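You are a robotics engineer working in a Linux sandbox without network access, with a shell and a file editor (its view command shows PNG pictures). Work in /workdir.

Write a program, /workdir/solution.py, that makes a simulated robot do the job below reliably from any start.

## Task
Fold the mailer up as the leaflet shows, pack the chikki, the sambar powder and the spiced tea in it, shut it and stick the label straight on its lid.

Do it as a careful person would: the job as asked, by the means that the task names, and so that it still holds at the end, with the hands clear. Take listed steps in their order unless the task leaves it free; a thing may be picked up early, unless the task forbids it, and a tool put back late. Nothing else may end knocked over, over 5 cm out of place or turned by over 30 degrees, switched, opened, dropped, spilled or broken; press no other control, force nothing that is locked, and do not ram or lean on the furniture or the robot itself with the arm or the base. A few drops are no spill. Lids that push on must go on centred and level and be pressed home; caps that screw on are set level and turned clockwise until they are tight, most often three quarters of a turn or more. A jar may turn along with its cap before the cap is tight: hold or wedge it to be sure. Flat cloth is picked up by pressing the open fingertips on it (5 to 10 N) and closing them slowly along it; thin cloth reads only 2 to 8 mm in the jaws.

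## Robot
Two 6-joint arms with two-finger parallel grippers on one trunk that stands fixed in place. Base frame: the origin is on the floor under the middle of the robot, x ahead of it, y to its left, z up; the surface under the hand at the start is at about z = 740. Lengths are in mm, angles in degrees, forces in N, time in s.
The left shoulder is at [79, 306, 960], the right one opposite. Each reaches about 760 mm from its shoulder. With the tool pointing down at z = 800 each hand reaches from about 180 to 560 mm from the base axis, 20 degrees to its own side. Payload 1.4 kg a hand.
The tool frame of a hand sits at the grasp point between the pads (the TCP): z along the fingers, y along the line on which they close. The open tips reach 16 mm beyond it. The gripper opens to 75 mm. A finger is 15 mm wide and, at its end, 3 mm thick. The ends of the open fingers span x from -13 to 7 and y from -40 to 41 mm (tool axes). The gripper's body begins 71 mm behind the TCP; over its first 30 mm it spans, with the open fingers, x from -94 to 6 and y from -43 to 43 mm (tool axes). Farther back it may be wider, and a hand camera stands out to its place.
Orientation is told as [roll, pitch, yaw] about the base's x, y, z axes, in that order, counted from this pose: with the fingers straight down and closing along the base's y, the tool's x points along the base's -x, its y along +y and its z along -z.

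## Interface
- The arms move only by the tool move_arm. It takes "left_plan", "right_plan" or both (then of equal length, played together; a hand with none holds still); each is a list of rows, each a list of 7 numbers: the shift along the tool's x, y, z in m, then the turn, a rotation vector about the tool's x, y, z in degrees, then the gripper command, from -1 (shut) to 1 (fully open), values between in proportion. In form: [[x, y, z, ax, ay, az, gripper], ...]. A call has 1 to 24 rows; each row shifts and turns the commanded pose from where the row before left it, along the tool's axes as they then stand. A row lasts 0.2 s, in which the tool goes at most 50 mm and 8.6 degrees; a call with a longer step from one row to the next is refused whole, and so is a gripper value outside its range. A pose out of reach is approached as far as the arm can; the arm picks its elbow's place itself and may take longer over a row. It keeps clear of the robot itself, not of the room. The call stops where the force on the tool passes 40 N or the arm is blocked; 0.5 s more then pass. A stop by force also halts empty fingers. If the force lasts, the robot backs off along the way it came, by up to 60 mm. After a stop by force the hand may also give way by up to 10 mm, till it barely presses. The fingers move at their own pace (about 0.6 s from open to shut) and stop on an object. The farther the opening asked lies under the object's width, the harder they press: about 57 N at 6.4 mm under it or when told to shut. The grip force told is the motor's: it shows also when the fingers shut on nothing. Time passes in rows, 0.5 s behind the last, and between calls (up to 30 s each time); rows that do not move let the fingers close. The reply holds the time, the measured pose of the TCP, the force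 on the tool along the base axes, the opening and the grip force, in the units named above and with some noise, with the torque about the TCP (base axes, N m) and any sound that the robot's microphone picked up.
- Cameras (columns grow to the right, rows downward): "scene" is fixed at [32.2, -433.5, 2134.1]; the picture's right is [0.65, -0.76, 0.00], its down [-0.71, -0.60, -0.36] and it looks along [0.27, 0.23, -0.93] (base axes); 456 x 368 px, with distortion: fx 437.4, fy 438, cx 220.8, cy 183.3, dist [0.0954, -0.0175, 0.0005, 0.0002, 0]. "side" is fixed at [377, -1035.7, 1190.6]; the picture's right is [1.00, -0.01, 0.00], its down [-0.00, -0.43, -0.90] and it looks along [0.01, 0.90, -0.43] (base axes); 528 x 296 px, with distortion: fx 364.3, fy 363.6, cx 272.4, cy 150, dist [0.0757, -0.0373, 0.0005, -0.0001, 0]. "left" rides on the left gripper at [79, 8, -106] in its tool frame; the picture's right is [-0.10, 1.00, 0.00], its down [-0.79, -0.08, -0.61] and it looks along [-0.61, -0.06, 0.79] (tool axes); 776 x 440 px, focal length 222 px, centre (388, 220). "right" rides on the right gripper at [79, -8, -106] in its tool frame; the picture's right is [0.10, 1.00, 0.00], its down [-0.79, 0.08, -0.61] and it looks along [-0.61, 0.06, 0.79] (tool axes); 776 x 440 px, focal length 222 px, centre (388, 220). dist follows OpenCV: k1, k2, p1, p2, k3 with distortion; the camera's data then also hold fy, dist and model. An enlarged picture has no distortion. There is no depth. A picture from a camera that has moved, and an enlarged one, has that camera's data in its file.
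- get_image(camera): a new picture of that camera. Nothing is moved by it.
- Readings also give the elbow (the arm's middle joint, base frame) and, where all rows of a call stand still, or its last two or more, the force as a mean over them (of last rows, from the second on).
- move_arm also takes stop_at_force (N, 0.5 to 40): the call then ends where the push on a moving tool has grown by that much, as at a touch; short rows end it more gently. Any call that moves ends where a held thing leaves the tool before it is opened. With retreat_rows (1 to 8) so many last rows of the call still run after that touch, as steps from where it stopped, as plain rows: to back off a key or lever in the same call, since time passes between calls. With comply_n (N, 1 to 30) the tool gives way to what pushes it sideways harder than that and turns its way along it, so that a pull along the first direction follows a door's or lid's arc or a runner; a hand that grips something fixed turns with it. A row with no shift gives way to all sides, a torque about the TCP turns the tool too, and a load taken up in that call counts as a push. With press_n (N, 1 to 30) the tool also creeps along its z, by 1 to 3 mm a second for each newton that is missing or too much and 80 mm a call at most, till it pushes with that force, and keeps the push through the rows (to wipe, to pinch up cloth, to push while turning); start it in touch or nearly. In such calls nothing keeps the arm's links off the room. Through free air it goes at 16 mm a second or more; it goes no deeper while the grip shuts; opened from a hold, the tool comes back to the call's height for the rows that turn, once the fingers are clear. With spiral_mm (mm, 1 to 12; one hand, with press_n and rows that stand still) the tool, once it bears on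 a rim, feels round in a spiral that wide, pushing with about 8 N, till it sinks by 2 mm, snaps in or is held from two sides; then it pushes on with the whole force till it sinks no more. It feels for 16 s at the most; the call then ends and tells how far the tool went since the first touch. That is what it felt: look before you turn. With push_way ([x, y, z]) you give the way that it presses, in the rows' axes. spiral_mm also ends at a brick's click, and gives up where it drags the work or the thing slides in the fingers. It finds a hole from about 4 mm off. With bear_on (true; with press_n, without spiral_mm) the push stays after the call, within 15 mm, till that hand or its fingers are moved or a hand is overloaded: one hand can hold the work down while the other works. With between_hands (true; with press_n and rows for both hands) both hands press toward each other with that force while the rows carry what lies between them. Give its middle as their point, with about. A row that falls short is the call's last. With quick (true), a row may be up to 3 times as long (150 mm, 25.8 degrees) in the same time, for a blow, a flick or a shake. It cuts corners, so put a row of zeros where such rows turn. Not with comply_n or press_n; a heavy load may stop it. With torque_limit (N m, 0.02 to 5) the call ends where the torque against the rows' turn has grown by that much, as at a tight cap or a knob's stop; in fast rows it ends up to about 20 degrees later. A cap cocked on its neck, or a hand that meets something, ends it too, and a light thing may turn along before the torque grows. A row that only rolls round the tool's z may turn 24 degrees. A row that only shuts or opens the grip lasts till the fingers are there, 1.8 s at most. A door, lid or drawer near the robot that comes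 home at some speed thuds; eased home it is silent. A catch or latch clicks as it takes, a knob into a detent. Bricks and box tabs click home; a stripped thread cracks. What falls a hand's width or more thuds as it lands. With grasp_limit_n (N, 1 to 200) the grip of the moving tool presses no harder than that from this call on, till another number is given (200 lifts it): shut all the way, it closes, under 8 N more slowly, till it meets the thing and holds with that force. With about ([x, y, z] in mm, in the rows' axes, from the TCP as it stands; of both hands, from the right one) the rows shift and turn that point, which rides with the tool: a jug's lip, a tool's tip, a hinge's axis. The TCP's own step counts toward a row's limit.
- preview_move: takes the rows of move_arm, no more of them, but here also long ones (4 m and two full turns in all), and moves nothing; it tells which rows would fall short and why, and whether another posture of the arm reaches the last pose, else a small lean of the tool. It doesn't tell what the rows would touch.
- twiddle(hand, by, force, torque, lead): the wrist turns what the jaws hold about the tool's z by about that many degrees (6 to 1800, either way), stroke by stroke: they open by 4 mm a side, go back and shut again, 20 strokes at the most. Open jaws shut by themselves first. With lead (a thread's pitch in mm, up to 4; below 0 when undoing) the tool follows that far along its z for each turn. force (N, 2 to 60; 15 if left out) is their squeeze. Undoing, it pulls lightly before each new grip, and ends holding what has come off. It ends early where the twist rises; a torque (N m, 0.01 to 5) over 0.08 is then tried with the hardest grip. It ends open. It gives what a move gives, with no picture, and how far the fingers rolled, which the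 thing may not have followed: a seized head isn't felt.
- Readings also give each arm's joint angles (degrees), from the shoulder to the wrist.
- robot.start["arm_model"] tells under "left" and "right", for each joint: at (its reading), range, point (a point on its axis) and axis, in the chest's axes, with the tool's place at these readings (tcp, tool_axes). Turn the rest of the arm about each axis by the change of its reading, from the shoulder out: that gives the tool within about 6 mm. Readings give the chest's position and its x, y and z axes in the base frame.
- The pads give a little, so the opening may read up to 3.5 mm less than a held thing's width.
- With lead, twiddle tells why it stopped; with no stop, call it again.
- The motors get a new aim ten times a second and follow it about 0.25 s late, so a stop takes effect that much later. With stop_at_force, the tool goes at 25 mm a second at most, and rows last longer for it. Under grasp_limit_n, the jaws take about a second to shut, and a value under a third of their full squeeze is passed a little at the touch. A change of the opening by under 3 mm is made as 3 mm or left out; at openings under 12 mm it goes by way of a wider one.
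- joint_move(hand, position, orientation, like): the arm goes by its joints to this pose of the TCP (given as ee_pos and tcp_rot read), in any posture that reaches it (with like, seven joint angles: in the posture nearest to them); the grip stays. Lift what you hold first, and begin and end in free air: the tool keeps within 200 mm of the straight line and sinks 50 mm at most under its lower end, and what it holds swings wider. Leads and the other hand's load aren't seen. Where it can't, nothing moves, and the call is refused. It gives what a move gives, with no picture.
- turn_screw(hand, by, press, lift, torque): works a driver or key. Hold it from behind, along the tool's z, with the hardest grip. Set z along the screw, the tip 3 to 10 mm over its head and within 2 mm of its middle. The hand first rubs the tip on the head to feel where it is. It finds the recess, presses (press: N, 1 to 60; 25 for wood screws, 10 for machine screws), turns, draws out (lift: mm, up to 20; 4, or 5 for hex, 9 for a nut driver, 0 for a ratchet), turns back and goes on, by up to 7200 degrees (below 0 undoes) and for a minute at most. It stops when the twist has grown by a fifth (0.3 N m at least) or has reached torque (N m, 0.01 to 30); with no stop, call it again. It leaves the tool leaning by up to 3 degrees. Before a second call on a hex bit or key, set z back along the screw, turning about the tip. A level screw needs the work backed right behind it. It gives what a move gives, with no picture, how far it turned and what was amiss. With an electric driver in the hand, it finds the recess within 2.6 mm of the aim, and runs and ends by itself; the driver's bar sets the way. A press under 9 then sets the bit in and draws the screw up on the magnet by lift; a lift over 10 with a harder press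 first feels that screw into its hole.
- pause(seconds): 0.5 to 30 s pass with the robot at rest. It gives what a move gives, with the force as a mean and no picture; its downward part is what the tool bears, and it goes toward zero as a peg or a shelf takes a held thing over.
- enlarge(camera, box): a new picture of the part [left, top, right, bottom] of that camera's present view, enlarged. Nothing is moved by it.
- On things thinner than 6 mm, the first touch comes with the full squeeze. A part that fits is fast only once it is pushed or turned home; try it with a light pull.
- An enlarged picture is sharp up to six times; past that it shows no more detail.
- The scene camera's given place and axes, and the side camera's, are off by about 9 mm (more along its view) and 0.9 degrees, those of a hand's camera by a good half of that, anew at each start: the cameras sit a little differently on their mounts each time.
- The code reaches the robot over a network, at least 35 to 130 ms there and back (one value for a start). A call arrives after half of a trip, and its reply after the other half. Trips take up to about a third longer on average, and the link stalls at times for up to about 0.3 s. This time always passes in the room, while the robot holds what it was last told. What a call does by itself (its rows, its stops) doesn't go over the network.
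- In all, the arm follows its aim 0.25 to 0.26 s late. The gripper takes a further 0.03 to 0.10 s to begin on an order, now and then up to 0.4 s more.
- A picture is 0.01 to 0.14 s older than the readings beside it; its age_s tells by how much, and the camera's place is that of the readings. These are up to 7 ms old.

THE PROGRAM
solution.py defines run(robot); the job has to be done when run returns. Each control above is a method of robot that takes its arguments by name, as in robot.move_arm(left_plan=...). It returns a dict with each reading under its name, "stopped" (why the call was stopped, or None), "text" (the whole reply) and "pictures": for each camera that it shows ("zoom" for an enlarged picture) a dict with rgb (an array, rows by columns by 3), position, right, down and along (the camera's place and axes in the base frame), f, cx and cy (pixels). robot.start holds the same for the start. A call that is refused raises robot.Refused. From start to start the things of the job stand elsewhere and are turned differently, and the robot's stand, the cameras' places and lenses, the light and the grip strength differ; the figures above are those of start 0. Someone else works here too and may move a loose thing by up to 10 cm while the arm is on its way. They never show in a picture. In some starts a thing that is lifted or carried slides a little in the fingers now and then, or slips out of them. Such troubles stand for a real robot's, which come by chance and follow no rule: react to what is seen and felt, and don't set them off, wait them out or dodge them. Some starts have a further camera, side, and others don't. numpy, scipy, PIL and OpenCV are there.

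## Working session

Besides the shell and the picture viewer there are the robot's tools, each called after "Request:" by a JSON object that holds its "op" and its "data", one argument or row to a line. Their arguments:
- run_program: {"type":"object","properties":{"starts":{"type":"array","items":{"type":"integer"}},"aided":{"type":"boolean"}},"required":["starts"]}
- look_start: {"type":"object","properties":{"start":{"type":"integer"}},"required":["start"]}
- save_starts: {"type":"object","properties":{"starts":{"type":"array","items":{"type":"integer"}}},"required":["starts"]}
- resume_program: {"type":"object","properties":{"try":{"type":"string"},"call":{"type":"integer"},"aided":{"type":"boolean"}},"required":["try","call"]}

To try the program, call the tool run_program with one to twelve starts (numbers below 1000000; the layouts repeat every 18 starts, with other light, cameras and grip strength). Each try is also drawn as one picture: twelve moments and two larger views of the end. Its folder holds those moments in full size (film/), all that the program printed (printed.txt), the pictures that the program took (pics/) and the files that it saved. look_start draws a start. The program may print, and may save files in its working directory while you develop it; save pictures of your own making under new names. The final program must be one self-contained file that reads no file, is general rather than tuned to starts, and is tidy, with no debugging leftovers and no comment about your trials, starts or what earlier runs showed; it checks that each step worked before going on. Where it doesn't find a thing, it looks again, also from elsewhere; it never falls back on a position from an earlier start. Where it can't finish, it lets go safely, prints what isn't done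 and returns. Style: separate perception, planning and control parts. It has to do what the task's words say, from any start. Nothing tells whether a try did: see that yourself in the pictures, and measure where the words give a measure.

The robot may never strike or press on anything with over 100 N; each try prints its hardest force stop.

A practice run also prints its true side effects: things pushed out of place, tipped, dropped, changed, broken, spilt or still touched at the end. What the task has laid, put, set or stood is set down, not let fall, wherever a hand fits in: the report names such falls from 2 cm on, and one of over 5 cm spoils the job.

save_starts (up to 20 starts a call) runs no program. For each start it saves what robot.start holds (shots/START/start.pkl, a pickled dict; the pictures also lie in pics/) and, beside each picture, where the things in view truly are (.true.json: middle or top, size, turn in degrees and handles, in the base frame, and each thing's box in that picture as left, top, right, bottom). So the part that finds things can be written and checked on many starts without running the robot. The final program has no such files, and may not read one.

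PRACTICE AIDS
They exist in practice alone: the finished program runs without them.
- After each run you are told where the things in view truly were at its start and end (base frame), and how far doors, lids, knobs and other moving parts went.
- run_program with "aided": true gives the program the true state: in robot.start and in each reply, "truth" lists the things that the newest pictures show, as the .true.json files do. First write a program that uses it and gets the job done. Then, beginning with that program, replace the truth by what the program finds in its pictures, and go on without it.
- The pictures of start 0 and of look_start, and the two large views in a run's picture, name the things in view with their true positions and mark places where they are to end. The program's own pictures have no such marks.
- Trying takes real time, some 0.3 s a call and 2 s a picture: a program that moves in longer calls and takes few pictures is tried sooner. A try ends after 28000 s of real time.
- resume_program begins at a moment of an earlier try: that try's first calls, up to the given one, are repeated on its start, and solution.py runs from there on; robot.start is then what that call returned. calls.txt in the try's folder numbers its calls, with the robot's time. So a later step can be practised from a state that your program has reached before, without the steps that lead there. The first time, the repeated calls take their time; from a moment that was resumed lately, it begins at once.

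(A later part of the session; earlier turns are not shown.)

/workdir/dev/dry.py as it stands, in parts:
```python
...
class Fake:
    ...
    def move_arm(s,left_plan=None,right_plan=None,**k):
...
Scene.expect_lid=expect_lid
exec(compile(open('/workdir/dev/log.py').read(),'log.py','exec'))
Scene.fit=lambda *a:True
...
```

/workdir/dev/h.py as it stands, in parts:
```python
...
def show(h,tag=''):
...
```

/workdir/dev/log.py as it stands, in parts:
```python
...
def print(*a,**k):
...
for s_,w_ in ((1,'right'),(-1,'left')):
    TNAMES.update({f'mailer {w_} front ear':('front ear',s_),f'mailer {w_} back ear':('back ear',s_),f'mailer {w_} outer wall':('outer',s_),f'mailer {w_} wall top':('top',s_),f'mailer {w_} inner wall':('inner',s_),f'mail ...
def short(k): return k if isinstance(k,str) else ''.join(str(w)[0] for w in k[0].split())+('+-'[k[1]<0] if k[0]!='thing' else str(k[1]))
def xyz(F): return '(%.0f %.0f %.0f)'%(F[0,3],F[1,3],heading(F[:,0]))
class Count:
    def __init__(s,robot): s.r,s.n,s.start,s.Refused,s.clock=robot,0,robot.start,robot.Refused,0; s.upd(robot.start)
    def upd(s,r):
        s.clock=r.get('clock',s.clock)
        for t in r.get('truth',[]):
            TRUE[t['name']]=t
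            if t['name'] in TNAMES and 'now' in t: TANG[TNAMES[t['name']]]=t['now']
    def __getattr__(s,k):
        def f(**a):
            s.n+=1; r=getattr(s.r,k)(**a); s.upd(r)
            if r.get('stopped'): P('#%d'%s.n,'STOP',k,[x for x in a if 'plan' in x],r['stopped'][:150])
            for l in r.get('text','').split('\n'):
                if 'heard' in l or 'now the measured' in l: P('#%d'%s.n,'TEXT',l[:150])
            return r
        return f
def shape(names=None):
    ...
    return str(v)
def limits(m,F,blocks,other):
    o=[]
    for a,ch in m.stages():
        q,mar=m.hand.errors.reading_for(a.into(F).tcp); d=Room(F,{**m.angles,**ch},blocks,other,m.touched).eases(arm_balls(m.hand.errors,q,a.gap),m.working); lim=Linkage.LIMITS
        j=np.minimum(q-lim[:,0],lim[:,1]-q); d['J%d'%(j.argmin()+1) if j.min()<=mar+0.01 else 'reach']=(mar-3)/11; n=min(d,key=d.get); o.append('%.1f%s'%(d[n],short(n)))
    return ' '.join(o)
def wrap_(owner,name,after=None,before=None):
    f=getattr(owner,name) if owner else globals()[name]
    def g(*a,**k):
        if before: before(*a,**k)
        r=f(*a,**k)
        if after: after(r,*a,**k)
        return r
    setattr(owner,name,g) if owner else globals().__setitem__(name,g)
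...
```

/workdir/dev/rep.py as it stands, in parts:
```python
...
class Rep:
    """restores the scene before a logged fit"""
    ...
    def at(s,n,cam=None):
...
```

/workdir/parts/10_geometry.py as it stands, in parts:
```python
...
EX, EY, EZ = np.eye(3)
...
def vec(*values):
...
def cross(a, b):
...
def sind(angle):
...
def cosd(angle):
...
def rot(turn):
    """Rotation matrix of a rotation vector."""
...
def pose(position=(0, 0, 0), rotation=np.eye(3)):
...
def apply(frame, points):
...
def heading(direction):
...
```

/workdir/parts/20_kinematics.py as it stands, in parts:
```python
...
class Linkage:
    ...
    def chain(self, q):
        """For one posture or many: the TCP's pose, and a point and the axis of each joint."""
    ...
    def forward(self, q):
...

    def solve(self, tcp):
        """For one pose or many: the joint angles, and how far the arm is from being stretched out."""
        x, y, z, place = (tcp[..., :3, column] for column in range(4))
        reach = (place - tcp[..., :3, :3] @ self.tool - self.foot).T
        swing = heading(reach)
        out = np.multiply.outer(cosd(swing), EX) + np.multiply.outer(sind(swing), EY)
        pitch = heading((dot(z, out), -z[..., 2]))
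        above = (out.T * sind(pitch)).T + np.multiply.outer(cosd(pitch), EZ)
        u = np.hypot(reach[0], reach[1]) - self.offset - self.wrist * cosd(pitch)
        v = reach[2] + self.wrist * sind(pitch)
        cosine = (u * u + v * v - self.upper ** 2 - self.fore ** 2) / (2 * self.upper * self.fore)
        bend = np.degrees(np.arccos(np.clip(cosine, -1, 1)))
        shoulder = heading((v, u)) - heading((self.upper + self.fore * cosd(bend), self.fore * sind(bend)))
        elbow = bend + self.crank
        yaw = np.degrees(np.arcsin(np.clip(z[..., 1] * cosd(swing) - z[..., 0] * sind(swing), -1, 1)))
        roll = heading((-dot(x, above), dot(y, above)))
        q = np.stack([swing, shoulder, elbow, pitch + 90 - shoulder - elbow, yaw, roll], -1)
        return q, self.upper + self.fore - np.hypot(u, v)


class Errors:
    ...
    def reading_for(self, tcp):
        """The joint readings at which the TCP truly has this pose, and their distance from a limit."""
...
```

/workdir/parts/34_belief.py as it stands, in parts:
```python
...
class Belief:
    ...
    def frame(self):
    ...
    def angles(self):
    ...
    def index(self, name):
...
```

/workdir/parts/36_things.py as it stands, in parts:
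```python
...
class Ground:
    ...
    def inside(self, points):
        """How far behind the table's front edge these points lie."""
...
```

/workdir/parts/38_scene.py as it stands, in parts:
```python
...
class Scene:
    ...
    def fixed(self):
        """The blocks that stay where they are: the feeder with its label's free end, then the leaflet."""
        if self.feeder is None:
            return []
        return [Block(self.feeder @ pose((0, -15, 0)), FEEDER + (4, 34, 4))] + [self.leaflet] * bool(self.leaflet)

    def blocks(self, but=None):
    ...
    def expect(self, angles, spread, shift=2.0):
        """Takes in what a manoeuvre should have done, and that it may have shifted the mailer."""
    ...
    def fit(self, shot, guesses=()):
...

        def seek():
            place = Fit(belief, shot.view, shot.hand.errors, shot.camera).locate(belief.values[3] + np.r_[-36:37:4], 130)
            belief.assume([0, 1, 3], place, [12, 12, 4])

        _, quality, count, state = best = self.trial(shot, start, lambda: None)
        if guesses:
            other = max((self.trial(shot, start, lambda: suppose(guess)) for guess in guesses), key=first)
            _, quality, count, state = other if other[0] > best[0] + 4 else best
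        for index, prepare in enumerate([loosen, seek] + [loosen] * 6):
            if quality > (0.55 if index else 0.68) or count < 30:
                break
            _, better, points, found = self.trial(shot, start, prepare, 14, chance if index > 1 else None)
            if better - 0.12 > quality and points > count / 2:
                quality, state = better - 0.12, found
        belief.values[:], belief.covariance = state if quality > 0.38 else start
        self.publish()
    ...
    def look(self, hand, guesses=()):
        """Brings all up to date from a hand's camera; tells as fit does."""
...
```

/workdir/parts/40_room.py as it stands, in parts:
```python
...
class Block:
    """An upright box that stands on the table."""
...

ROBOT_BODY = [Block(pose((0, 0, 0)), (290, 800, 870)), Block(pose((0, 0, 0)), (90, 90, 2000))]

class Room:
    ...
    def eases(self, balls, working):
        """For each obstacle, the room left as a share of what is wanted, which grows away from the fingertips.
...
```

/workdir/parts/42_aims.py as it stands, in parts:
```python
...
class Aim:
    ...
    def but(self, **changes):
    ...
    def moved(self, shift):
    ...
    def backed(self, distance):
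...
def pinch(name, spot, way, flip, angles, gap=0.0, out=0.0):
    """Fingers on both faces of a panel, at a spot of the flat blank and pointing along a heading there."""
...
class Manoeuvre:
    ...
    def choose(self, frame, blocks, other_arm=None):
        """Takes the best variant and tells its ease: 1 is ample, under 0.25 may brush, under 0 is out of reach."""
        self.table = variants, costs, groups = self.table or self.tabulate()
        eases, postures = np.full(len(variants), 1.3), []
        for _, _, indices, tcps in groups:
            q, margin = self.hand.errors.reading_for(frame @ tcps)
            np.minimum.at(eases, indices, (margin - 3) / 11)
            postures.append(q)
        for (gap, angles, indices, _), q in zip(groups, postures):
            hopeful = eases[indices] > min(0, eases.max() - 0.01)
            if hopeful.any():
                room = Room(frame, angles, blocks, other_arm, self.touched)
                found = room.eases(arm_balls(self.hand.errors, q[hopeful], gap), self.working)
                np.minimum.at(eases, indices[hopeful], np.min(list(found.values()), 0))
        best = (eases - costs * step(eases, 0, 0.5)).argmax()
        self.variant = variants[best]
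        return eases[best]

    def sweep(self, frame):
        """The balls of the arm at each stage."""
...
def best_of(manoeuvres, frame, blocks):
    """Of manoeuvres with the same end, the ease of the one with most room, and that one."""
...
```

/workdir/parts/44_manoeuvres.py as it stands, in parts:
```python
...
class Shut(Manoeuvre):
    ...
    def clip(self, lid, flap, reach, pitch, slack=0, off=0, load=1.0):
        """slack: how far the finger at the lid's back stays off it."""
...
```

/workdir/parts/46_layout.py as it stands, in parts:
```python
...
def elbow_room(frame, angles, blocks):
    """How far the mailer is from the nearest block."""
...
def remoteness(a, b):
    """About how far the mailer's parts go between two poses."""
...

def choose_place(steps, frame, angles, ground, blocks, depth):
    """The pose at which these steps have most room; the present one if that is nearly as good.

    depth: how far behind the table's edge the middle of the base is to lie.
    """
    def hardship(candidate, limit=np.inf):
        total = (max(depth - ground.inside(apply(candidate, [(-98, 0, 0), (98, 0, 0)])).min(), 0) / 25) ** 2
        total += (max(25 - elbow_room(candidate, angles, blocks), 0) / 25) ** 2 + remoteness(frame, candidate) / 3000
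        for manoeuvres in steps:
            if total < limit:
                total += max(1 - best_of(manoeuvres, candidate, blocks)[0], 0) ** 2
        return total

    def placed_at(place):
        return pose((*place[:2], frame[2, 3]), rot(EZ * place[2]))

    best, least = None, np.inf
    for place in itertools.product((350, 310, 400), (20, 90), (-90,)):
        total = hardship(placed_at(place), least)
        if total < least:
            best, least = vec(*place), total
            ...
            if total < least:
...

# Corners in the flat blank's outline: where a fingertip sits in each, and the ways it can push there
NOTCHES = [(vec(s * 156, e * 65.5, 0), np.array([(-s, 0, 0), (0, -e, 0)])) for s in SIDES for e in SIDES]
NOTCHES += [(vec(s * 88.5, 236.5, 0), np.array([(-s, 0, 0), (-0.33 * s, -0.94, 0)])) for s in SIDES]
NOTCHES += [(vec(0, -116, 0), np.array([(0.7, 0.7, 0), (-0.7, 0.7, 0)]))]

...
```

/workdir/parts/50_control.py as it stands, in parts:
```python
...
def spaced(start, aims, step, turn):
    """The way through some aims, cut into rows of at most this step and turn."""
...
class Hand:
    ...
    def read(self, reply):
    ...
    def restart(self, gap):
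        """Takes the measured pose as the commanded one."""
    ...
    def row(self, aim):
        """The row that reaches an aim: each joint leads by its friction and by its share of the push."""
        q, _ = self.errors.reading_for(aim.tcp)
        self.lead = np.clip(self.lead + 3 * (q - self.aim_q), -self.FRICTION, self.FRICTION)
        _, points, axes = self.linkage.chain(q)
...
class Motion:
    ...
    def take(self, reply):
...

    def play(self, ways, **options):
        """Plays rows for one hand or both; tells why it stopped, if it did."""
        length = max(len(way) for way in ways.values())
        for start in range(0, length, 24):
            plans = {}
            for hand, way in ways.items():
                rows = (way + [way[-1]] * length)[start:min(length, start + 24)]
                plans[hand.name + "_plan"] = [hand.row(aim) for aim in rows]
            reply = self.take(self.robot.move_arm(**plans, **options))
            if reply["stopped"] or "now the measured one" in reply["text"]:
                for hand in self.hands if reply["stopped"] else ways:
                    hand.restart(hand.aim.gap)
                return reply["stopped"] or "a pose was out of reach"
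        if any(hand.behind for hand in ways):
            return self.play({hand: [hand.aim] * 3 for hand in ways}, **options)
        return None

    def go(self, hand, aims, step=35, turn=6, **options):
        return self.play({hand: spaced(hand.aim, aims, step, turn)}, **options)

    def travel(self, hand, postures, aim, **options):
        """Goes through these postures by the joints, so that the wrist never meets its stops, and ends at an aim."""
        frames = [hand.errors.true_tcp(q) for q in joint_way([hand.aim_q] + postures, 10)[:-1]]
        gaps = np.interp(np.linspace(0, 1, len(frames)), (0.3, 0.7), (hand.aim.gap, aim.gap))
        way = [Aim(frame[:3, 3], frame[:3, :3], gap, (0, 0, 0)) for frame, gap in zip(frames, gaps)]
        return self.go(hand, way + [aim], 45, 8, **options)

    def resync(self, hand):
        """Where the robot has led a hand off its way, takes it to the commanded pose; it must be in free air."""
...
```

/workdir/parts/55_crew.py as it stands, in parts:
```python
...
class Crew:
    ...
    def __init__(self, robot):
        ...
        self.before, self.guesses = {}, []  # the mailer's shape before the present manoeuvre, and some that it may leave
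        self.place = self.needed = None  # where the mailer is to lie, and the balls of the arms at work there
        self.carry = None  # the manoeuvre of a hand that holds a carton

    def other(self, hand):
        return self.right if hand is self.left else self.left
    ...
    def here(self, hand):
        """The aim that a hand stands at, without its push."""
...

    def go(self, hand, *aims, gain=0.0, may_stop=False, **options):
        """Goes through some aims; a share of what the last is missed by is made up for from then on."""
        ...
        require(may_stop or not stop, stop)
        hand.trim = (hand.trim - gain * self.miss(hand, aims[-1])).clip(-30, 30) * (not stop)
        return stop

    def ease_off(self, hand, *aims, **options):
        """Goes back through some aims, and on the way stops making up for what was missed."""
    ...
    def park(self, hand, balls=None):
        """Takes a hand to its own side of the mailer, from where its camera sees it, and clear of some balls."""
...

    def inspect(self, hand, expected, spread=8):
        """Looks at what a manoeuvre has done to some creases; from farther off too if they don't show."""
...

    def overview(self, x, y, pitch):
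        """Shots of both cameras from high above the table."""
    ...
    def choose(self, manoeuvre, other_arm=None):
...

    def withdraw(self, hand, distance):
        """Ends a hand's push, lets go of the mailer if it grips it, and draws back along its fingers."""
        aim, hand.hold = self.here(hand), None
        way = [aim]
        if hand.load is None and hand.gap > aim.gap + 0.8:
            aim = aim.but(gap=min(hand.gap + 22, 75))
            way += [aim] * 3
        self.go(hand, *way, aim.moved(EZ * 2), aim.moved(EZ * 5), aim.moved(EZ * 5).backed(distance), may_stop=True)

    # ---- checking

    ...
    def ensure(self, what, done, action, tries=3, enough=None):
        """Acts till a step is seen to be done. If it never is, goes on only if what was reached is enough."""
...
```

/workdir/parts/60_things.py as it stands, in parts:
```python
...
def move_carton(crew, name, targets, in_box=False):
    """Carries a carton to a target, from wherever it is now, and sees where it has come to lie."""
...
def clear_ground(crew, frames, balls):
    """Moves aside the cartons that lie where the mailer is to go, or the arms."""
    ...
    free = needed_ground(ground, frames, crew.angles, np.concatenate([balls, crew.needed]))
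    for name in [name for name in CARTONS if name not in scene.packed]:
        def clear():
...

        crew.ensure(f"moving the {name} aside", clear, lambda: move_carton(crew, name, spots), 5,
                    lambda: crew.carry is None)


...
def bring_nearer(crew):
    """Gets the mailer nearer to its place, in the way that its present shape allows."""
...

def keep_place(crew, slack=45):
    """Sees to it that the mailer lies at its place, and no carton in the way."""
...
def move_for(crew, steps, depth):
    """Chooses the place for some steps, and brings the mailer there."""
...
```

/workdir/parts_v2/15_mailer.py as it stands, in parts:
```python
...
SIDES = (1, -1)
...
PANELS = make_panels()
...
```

```bash
cd /workdir && rm -rf parts_v3 && cp -r parts parts_v3 && cat > /tmp/ed.py <<'EOF'
def sub(f,a,b,n=1):
    p='/workdir/'+(f if '/' in f else 'parts/'+[x for x in __import__('os').listdir('/workdir/parts') if x.startswith(f)][0]); s=open(p).read()
    assert s.count(a)>=1,(f,a[:70]); assert n==0 or s.count(a)==n,(f,s.count(a),a[:70]); open(p,'w').write(s.replace(a,b))
def between(f,a,b,new):
    p='/workdir/'+(f if '/' in f else 'parts/'+[x for x in __import__('os').listdir('/workdir/parts') if x.startswith(f)][0]); s=open(p).read()
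    assert s.count(a)==1,(f,s.count(a),a); i=s.index(a); j=s.index(b,i+len(a)) if b else len(s); open(p,'w').write(s[:i]+new+s[j:])
EOF
cp /tmp/ed.py dev/ed.py; cat > /tmp/e.py <<'EOF'
exec(open('/workdir/dev/ed.py').read())
# kinematics
sub('20','''    def solve(self, tcp):''','''    def within_range(self, q, on):
        """The nearest posture within the joints' ranges that keeps a point of the tool in its place."""
        low, high = self.LIMITS.T + [[1.5], [-1.5]]
        place = apply(self.forward(q), on)
        for _ in range(4):
            if ((low <= q) & (q <= high)).all():
                break
            q = q.clip(low, high)
            tcp, points, axes = self.chain(q)
            slopes = np.radians(np.cross(axes, apply(tcp, on) - points)[:3])
            q[:3] += np.linalg.solve(slopes @ slopes.T + 0.3 * np.eye(3), slopes @ (place - apply(tcp, on)))
        return q

    def solve(self, tcp):''')
sub('40','Block(pose((0, 0, 0)), (290, 800, 870))','Block(pose((0, 0, 0)), (326, 830, 852))')
sub('42','hopeful = eases[indices] > min(0, eases.max() - 0.01)','hopeful = eases[indices] > min(-0.7, eases.max() - 0.01)')
# control
sub('50','''        q, _ = self.errors.reading_for(aim.tcp)
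        self.lead''','''        q = self.linkage.within_range(self.errors.reading_for(aim.tcp)[0], aim.on)
        self.lead''')
between('50','    def play(self, ways','    def go(self, hand','''    def play(self, ways, **options):
        """Plays rows for one hand or both; tells why it stopped, if it did."""
        length = max(len(way) for way in ways.values())
        for start in range(0, length, 24):
            plans = {}
            for hand, way in ways.items():
                rows = (way + [way[-1]] * length)[start:min(length, start + 24)]
                plans[hand.name + "_plan"] = [hand.row(aim) for aim in rows]
            reply = self.take(self.robot.move_arm(**plans, **options))
            if reply["stopped"] or "now the measured one" in reply["text"]:
                self.start_over(self.hands if reply["stopped"] else ways, ways)
                return reply["stopped"] or "a pose was out of reach"
        if any(hand.behind for hand in ways):
            return self.play({hand: [hand.aim] * 3 for hand in ways}, **options)
        return None

    def start_over(self, stopped, moving):
        """After a stop the commands are the measured poses; a hand that holds the mailer takes up its push again."""
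        for hand, aim in [(hand, hand.aim) for hand in stopped]:
            hand.restart(aim.gap)
            if hand.hold is not None and hand not in moving:
                self.again = {hand: spaced(hand.aim, [aim], 20, 5)}
        ways, self.again = self.again, None
        if ways:
            self.play(ways)

''')
between('50','    def start_over(self','    def go(self, hand','''    def start_over(self, stopped, moving):
        """After a stop the commands are the measured poses; an idle hand that holds the mailer pushes again."""
        holding = {hand: hand.aim for hand in stopped if hand.hold is not None and hand not in moving}
        for hand in stopped:
            hand.restart(hand.aim.gap)
        if holding and not any(hand.hold for hand in moving):
            self.play({hand: spaced(hand.aim, [aim], 20, 5) for hand, aim in holding.items()})

''')
# crew
sub('55','.clip(-30, 30) * (not stop)','.clip(-16, 16) * (not stop)')
between('55','    def inspect(self','    def overview','''    def inspect(self, hand, expected, spread=8, failures=()):
        """Looks at what a manoeuvre has done to some creases; from farther off too if they don't show.

        failures: other angles that it may have left.
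        """
        self.scene.expect(expected, spread)
        self.motion.resync(hand)
        if not self.scene.look(hand, failures) or min(map(self.scene.belief.spread, expected)) > 0.6 * spread:
            self.park(hand)
            self.look(hand, failures)

    def short_of(self, expected):
        """Shapes that the present manoeuvre leaves if it does nothing, too little or too much."""
        return between(self.before, expected, (0, 0.35, 0.7, 1.3))

''')
between('55','    def withdraw(self','    # ---- checking','''    def withdraw(self, hand, distance):
        """Ends a hand's push, lets go of the mailer if it grips it, and draws back along its fingers."""
        aim, hand.hold = self.here(hand), None
        way = [aim]
        if hand.load is None and 1 < hand.gap < 70 and (hand.gap < 15 or hand.gap > aim.gap + 0.8):
            aim = aim.but(gap=min(hand.gap + 22, 75))
            way += [aim] * 3
        self.insist(hand, *way, aim.moved(EZ * 2), aim.moved(EZ * 5), aim.moved(EZ * 5).backed(distance))

''')
sub('55','''    def ease_off(self''','''    def insist(self, hand, *aims, **options):
        """As go; but where the fingers only lose touch with something, it starts again. Tells of other stops."""
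        for _ in range(3):
            trim = hand.trim
            stop = self.go(hand, *aims, may_stop=True, **options)
            if not stop or "left the tool" not in stop:
                return stop
            hand.trim = trim
        return None

    def ease_off(self''')
sub('55',"        self.place = self.needed = None  # where the mailer is to lie, and the balls of the arms at work there\n",
"""        self.place = self.needed = None  # where the mailer is to lie, and the balls of the arms at work there
        self.depth = 95  # how far behind the table's edge it has to lie
        self.immovable = set()  # the cartons that couldn't be moved aside
""")
# scene: a guess must be clearly better
sub('38','other if other[0] > best[0] + 4 else best','other if other[0] > best[0] + 4 and other[1] > best[1] + 0.01 else best')
sub('38','FEEDER + (4, 34, 4))]','FEEDER + (10, 44, 12))]')
sub('38','self.feeder @ pose((0, -15, 0))','self.feeder @ pose((0, -20, 0))')
# layout
sub('46','''NOTCHES += [(vec(0, -116''','''NOTCHES += [(vec(s * 112, 126, 0), np.array([(-0.57 * s, 0.82, 0), (-0.08 * s, -1, 0)])) for s in SIDES]
NOTCHES += [(vec(0, -116''')
between('46','def choose_place','# Corners in the flat','''def choose_place(steps, frame, angles, ground, blocks, depth, bearable):
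    """The pose at which these steps have most room; the present one if that is worse by no more than is bearable.

    depth: how far behind the table's edge the middle of the base is to lie.
    """
    def hardship(candidate, limit=np.inf):
        total = (max(depth - ground.inside(apply(candidate, [(-98, 0, 0), (98, 0, 0)])).min(), 0) / 25) ** 2
        total += (max(25 - elbow_room(candidate, angles, blocks), 0) / 25) ** 2 + remoteness(frame, candidate) / 1500
        for manoeuvres in steps:
            if total < limit:
                total += max(1 - best_of(manoeuvres, candidate, blocks)[0], 0) ** 2
        return total

    def placed_at(place):
        return pose((*place[:2], frame[2, 3]), rot(EZ * place[2]))

    best, least = vec(*frame[:2, 3], heading(frame[:, 0])), hardship(frame)
    present = least
    if present < bearable:
        return frame
    for place in itertools.product((350, 400), (20, -40, 90, 160), (-90,)):
        total = hardship(placed_at(place), least)
        if total < least:
            best, least = vec(*place), total
    for size in (30, 30, 15, 15):
        for way in np.vstack([np.diag((1, 1, 0.3)), -np.diag((1, 1, 0.3))]):
            total = hardship(placed_at(best + way * size), least)
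            if total < least:
                best, least = best + way * size, total
    return frame if present < least + bearable else placed_at(best)


''')
between('60','def keep_place',None,'''def move_for(crew, steps, bearable):
    """Brings the mailer to where some steps have room, and clears the cartons out of their way."""
    scene = crew.scene
    crew.place = choose_place(steps, crew.frame.copy(), crew.angles, scene.ground, scene.fixed(), crew.depth, bearable)
    crew.needed = np.concatenate([best_of(each, crew.place, scene.fixed())[1].sweep(crew.place) for each in steps])
    crew.ensure("bringing the mailer within reach", lambda: remoteness(crew.frame, crew.place) < 22,
                lambda: bring_nearer(crew), 4, lambda: True)
    clear_ground(crew, [crew.frame], crew.needed)


def make_room(crew, *manoeuvres):
    """Of manoeuvres with the same end, the one with most room, once the mailer lies where there is enough."""
    move_for(crew, [manoeuvres], 0.45)
    return best_of(manoeuvres, crew.frame, crew.scene.blocks())[1]
''')
sub('60','''if name not in scene.packed]:''','''if name not in {*scene.packed, *crew.immovable}]:''')
sub('60','''        crew.ensure(f"moving the {name} aside", clear, lambda: move_carton(crew, name, spots), 5,
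                    lambda: crew.carry is None)
''','''        crew.ensure(f"moving the {name} aside", clear, lambda: move_carton(crew, name, spots), 4,
                    lambda: crew.carry is None)
        if not clear():
            crew.immovable.add(name)
''')
EOF
python3 /tmp/e.py && grep -n "Manoeuvre\b.*table\|self.table" parts/*.py
```

```text
parts/30_camera.py:31:        self.table = self.card = None
parts/30_camera.py:73:        self.table = np.median(colours[(brown >= low) & (brown <= high)], 0).astype(float)
parts/30_camera.py:74:        self.card = self.table * CARD_OVER_TABLE
parts/40_room.py:36:        self.table, self.blocks, self.other_arm = frame[2, 3], list(blocks), other_arm
parts/40_room.py:41:        found = {"table": points[..., 2] - self.table}
parts/42_aims.py:99:        self.variant = self.table = None
parts/42_aims.py:124:        self.table = variants, costs, groups = self.table or self.tabulate()
```

```bash
cd /workdir && cat > /tmp/a.py <<'EOF'
exec(open('dev/rep.py').read())
src=open('dev/log.py').read(); exec(src[src.index('def short'):src.index('class Count')]); exec(src[src.index('def limits'):src.index('def wrap_')])
class E2(EarFold):
    def variants(self): return itertools.product(range(-10,71,5),SIDES)
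    def aim(self,gap,out=0,changes=()):
        (slant, flip), (side, end) = self.variant, np.sign(PANELS[self.name].crease[:2])
        way = heading((-side * sind(slant), -end * cosd(slant)))
        return pinch(self.name, (side * self.sp[0], end * self.sp[1]), way, flip, {**self.angles, **dict(changes)}, gap, out)
    def ready(self, gap, out=0):
        ahead = {self.name: self.angles[self.name] + self.ah}
        return self.aim(gap, out, ahead).moved(self.aim(0).place - self.aim(0, 0, ahead).place)
    def stages(self):
        shapes = [self.shape(a) for a in np.r_[36:self.TOP+1:12]]
        return [(self.ready(8+self.ah, out), {}) for out in (35, 0)] + [(self.aim(3, 0, each), each) for each in shapes]
for run,n,hn,A in (('083_start1',256,'left',{('wing',-1):12}),('083_start4',240,'right',{('wing',1):-2})):
    r=Rep(run); r.at(n); c=r.crew; h=getattr(c,hn); nm=('back ear',-h.sign)
    for back,lid in ((76,-27),):
      for sp,ah in (((133,94),12),((133,94),26),((132,102),12),((132,102),26),((140,95),26)):
        for top in (144,132,120,108):
          m=E2(h,{**c.angles,'back':back,'lid':lid,nm:-5,**A},nm); m.TOP=top; m.sp=sp; m.ah=ah; e=m.choose(c.frame,[]); L=limits(m,c.frame,[],None).split(); print(hn[0],sp,ah,top,'%.2f'%e,m.variant,*L[:2],min(L[2:],key=lambda s:float(s[:4] if s[0]=='-' else s[:3])))
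EOF
python3 /tmp/a.py
```

```text
l (133, 94) 12 144 -0.27 (55, -1) 1.4w- -0.2w- -0.3front
l (133, 94) 12 132 -0.24 (65, -1) 0.6table -0.1table -0.2front
l (133, 94) 12 120 0.21 (60, -1) 1.3table 0.2w- 0.7front
l (133, 94) 12 108 0.21 (60, -1) 1.3table 0.2w- 1.2i-
l (133, 94) 26 144 -0.03 (40, -1) 0.2w- 0.0w- 0.5w-
l (133, 94) 26 132 -0.03 (40, -1) 0.2w- 0.0w- 0.5w-
l (133, 94) 26 120 0.54 (60, -1) 1.8table 0.6w- 0.7front
l (133, 94) 26 108 0.54 (60, -1) 1.8table 0.6w- 1.2i-
l (132, 102) 12 144 -0.26 (55, -1) 1.5w- -0.3w- -0.1J4
l (132, 102) 12 132 -0.26 (55, -1) 1.5w- -0.3w- -0.0front
l (132, 102) 12 120 0.26 (65, -1) 1.0table 0.3table 0.7front
l (132, 102) 12 108 0.26 (65, -1) 1.0table 0.3table 0.9i-
l (132, 102) 26 144 -0.06 (55, -1) 1.8w- 0.1w- -0.1J4
l (132, 102) 26 132 -0.01 (55, -1) 1.8w- 0.1w- -0.0front
l (132, 102) 26 120 0.67 (65, -1) 1.5table 0.7table 0.7front
l (132, 102) 26 108 0.68 (65, -1) 1.5table 0.7table 0.9i-
l (140, 95) 26 144 0.18 (50, -1) 1.6w- 0.2w- 0.2J4
l (140, 95) 26 132 0.18 (50, -1) 1.6w- 0.2w- 0.4front
l (140, 95) 26 120 0.93 (60, -1) 1.9table 0.9w- 1.0front
l (140, 95) 26 108 0.93 (60, -1) 1.9table 0.9w- 1.2fe-
r (133, 94) 12 144 -0.23 (55, 1) 1.7w+ -0.0w+ -0.2front
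r (133, 94) 12 132 -0.18 (65, 1) 0.6table -0.1table -0.2front
r (133, 94) 12 120 0.34 (60, 1) 1.3table 0.3w+ 0.8front
r (133, 94) 12 108 0.34 (60, 1) 1.3table 0.3w+ 1.2i+
r (133, 94) 26 144 -0.11 (50, 1) 1.5w+ -0.1w+ 0.3front
r (133, 94) 26 132 -0.11 (50, 1) 1.5w+ -0.1w+ 0.3front
r (133, 94) 26 120 0.69 (60, 1) 1.8table 0.7w+ 0.8front
r (133, 94) 26 108 0.69 (60, 1) 1.8table 0.7w+ 1.2i+
r (132, 102) 12 144 0.00 (55, 1) 1.8w+ 0.1w+ 0.0front
r (132, 102) 12 132 0.00 (55, 1) 1.8w+ 0.1w+ 0.0front
r (132, 102) 12 120 0.34 (60, 1) 1.7table 0.3w+ 0.7front
r (132, 102) 12 108 0.34 (60, 1) 1.7table 0.3w+ 1.3front
r (132, 102) 26 144 0.00 (55, 1) 2.1w+ 0.3w+ 0.0front
r (132, 102) 26 132 0.00 (55, 1) 2.1w+ 0.3w+ 0.0front
r (132, 102) 26 120 0.68 (65, 1) 1.5table 0.7table 0.7front
r (132, 102) 26 108 0.68 (65, 1) 1.5table 0.7table 0.9i+
r (140, 95) 26 144 0.18 (50, 1) 1.8w+ 0.2w+ 0.4front
r (140, 95) 26 132 0.18 (50, 1) 1.8w+ 0.2w+ 0.4front
r (140, 95) 26 120 0.98 (60, 1) 1.9table 1.0table 1.0front
r (140, 95) 26 108 0.98 (60, 1) 1.9table 1.0table 1.3fe+
```

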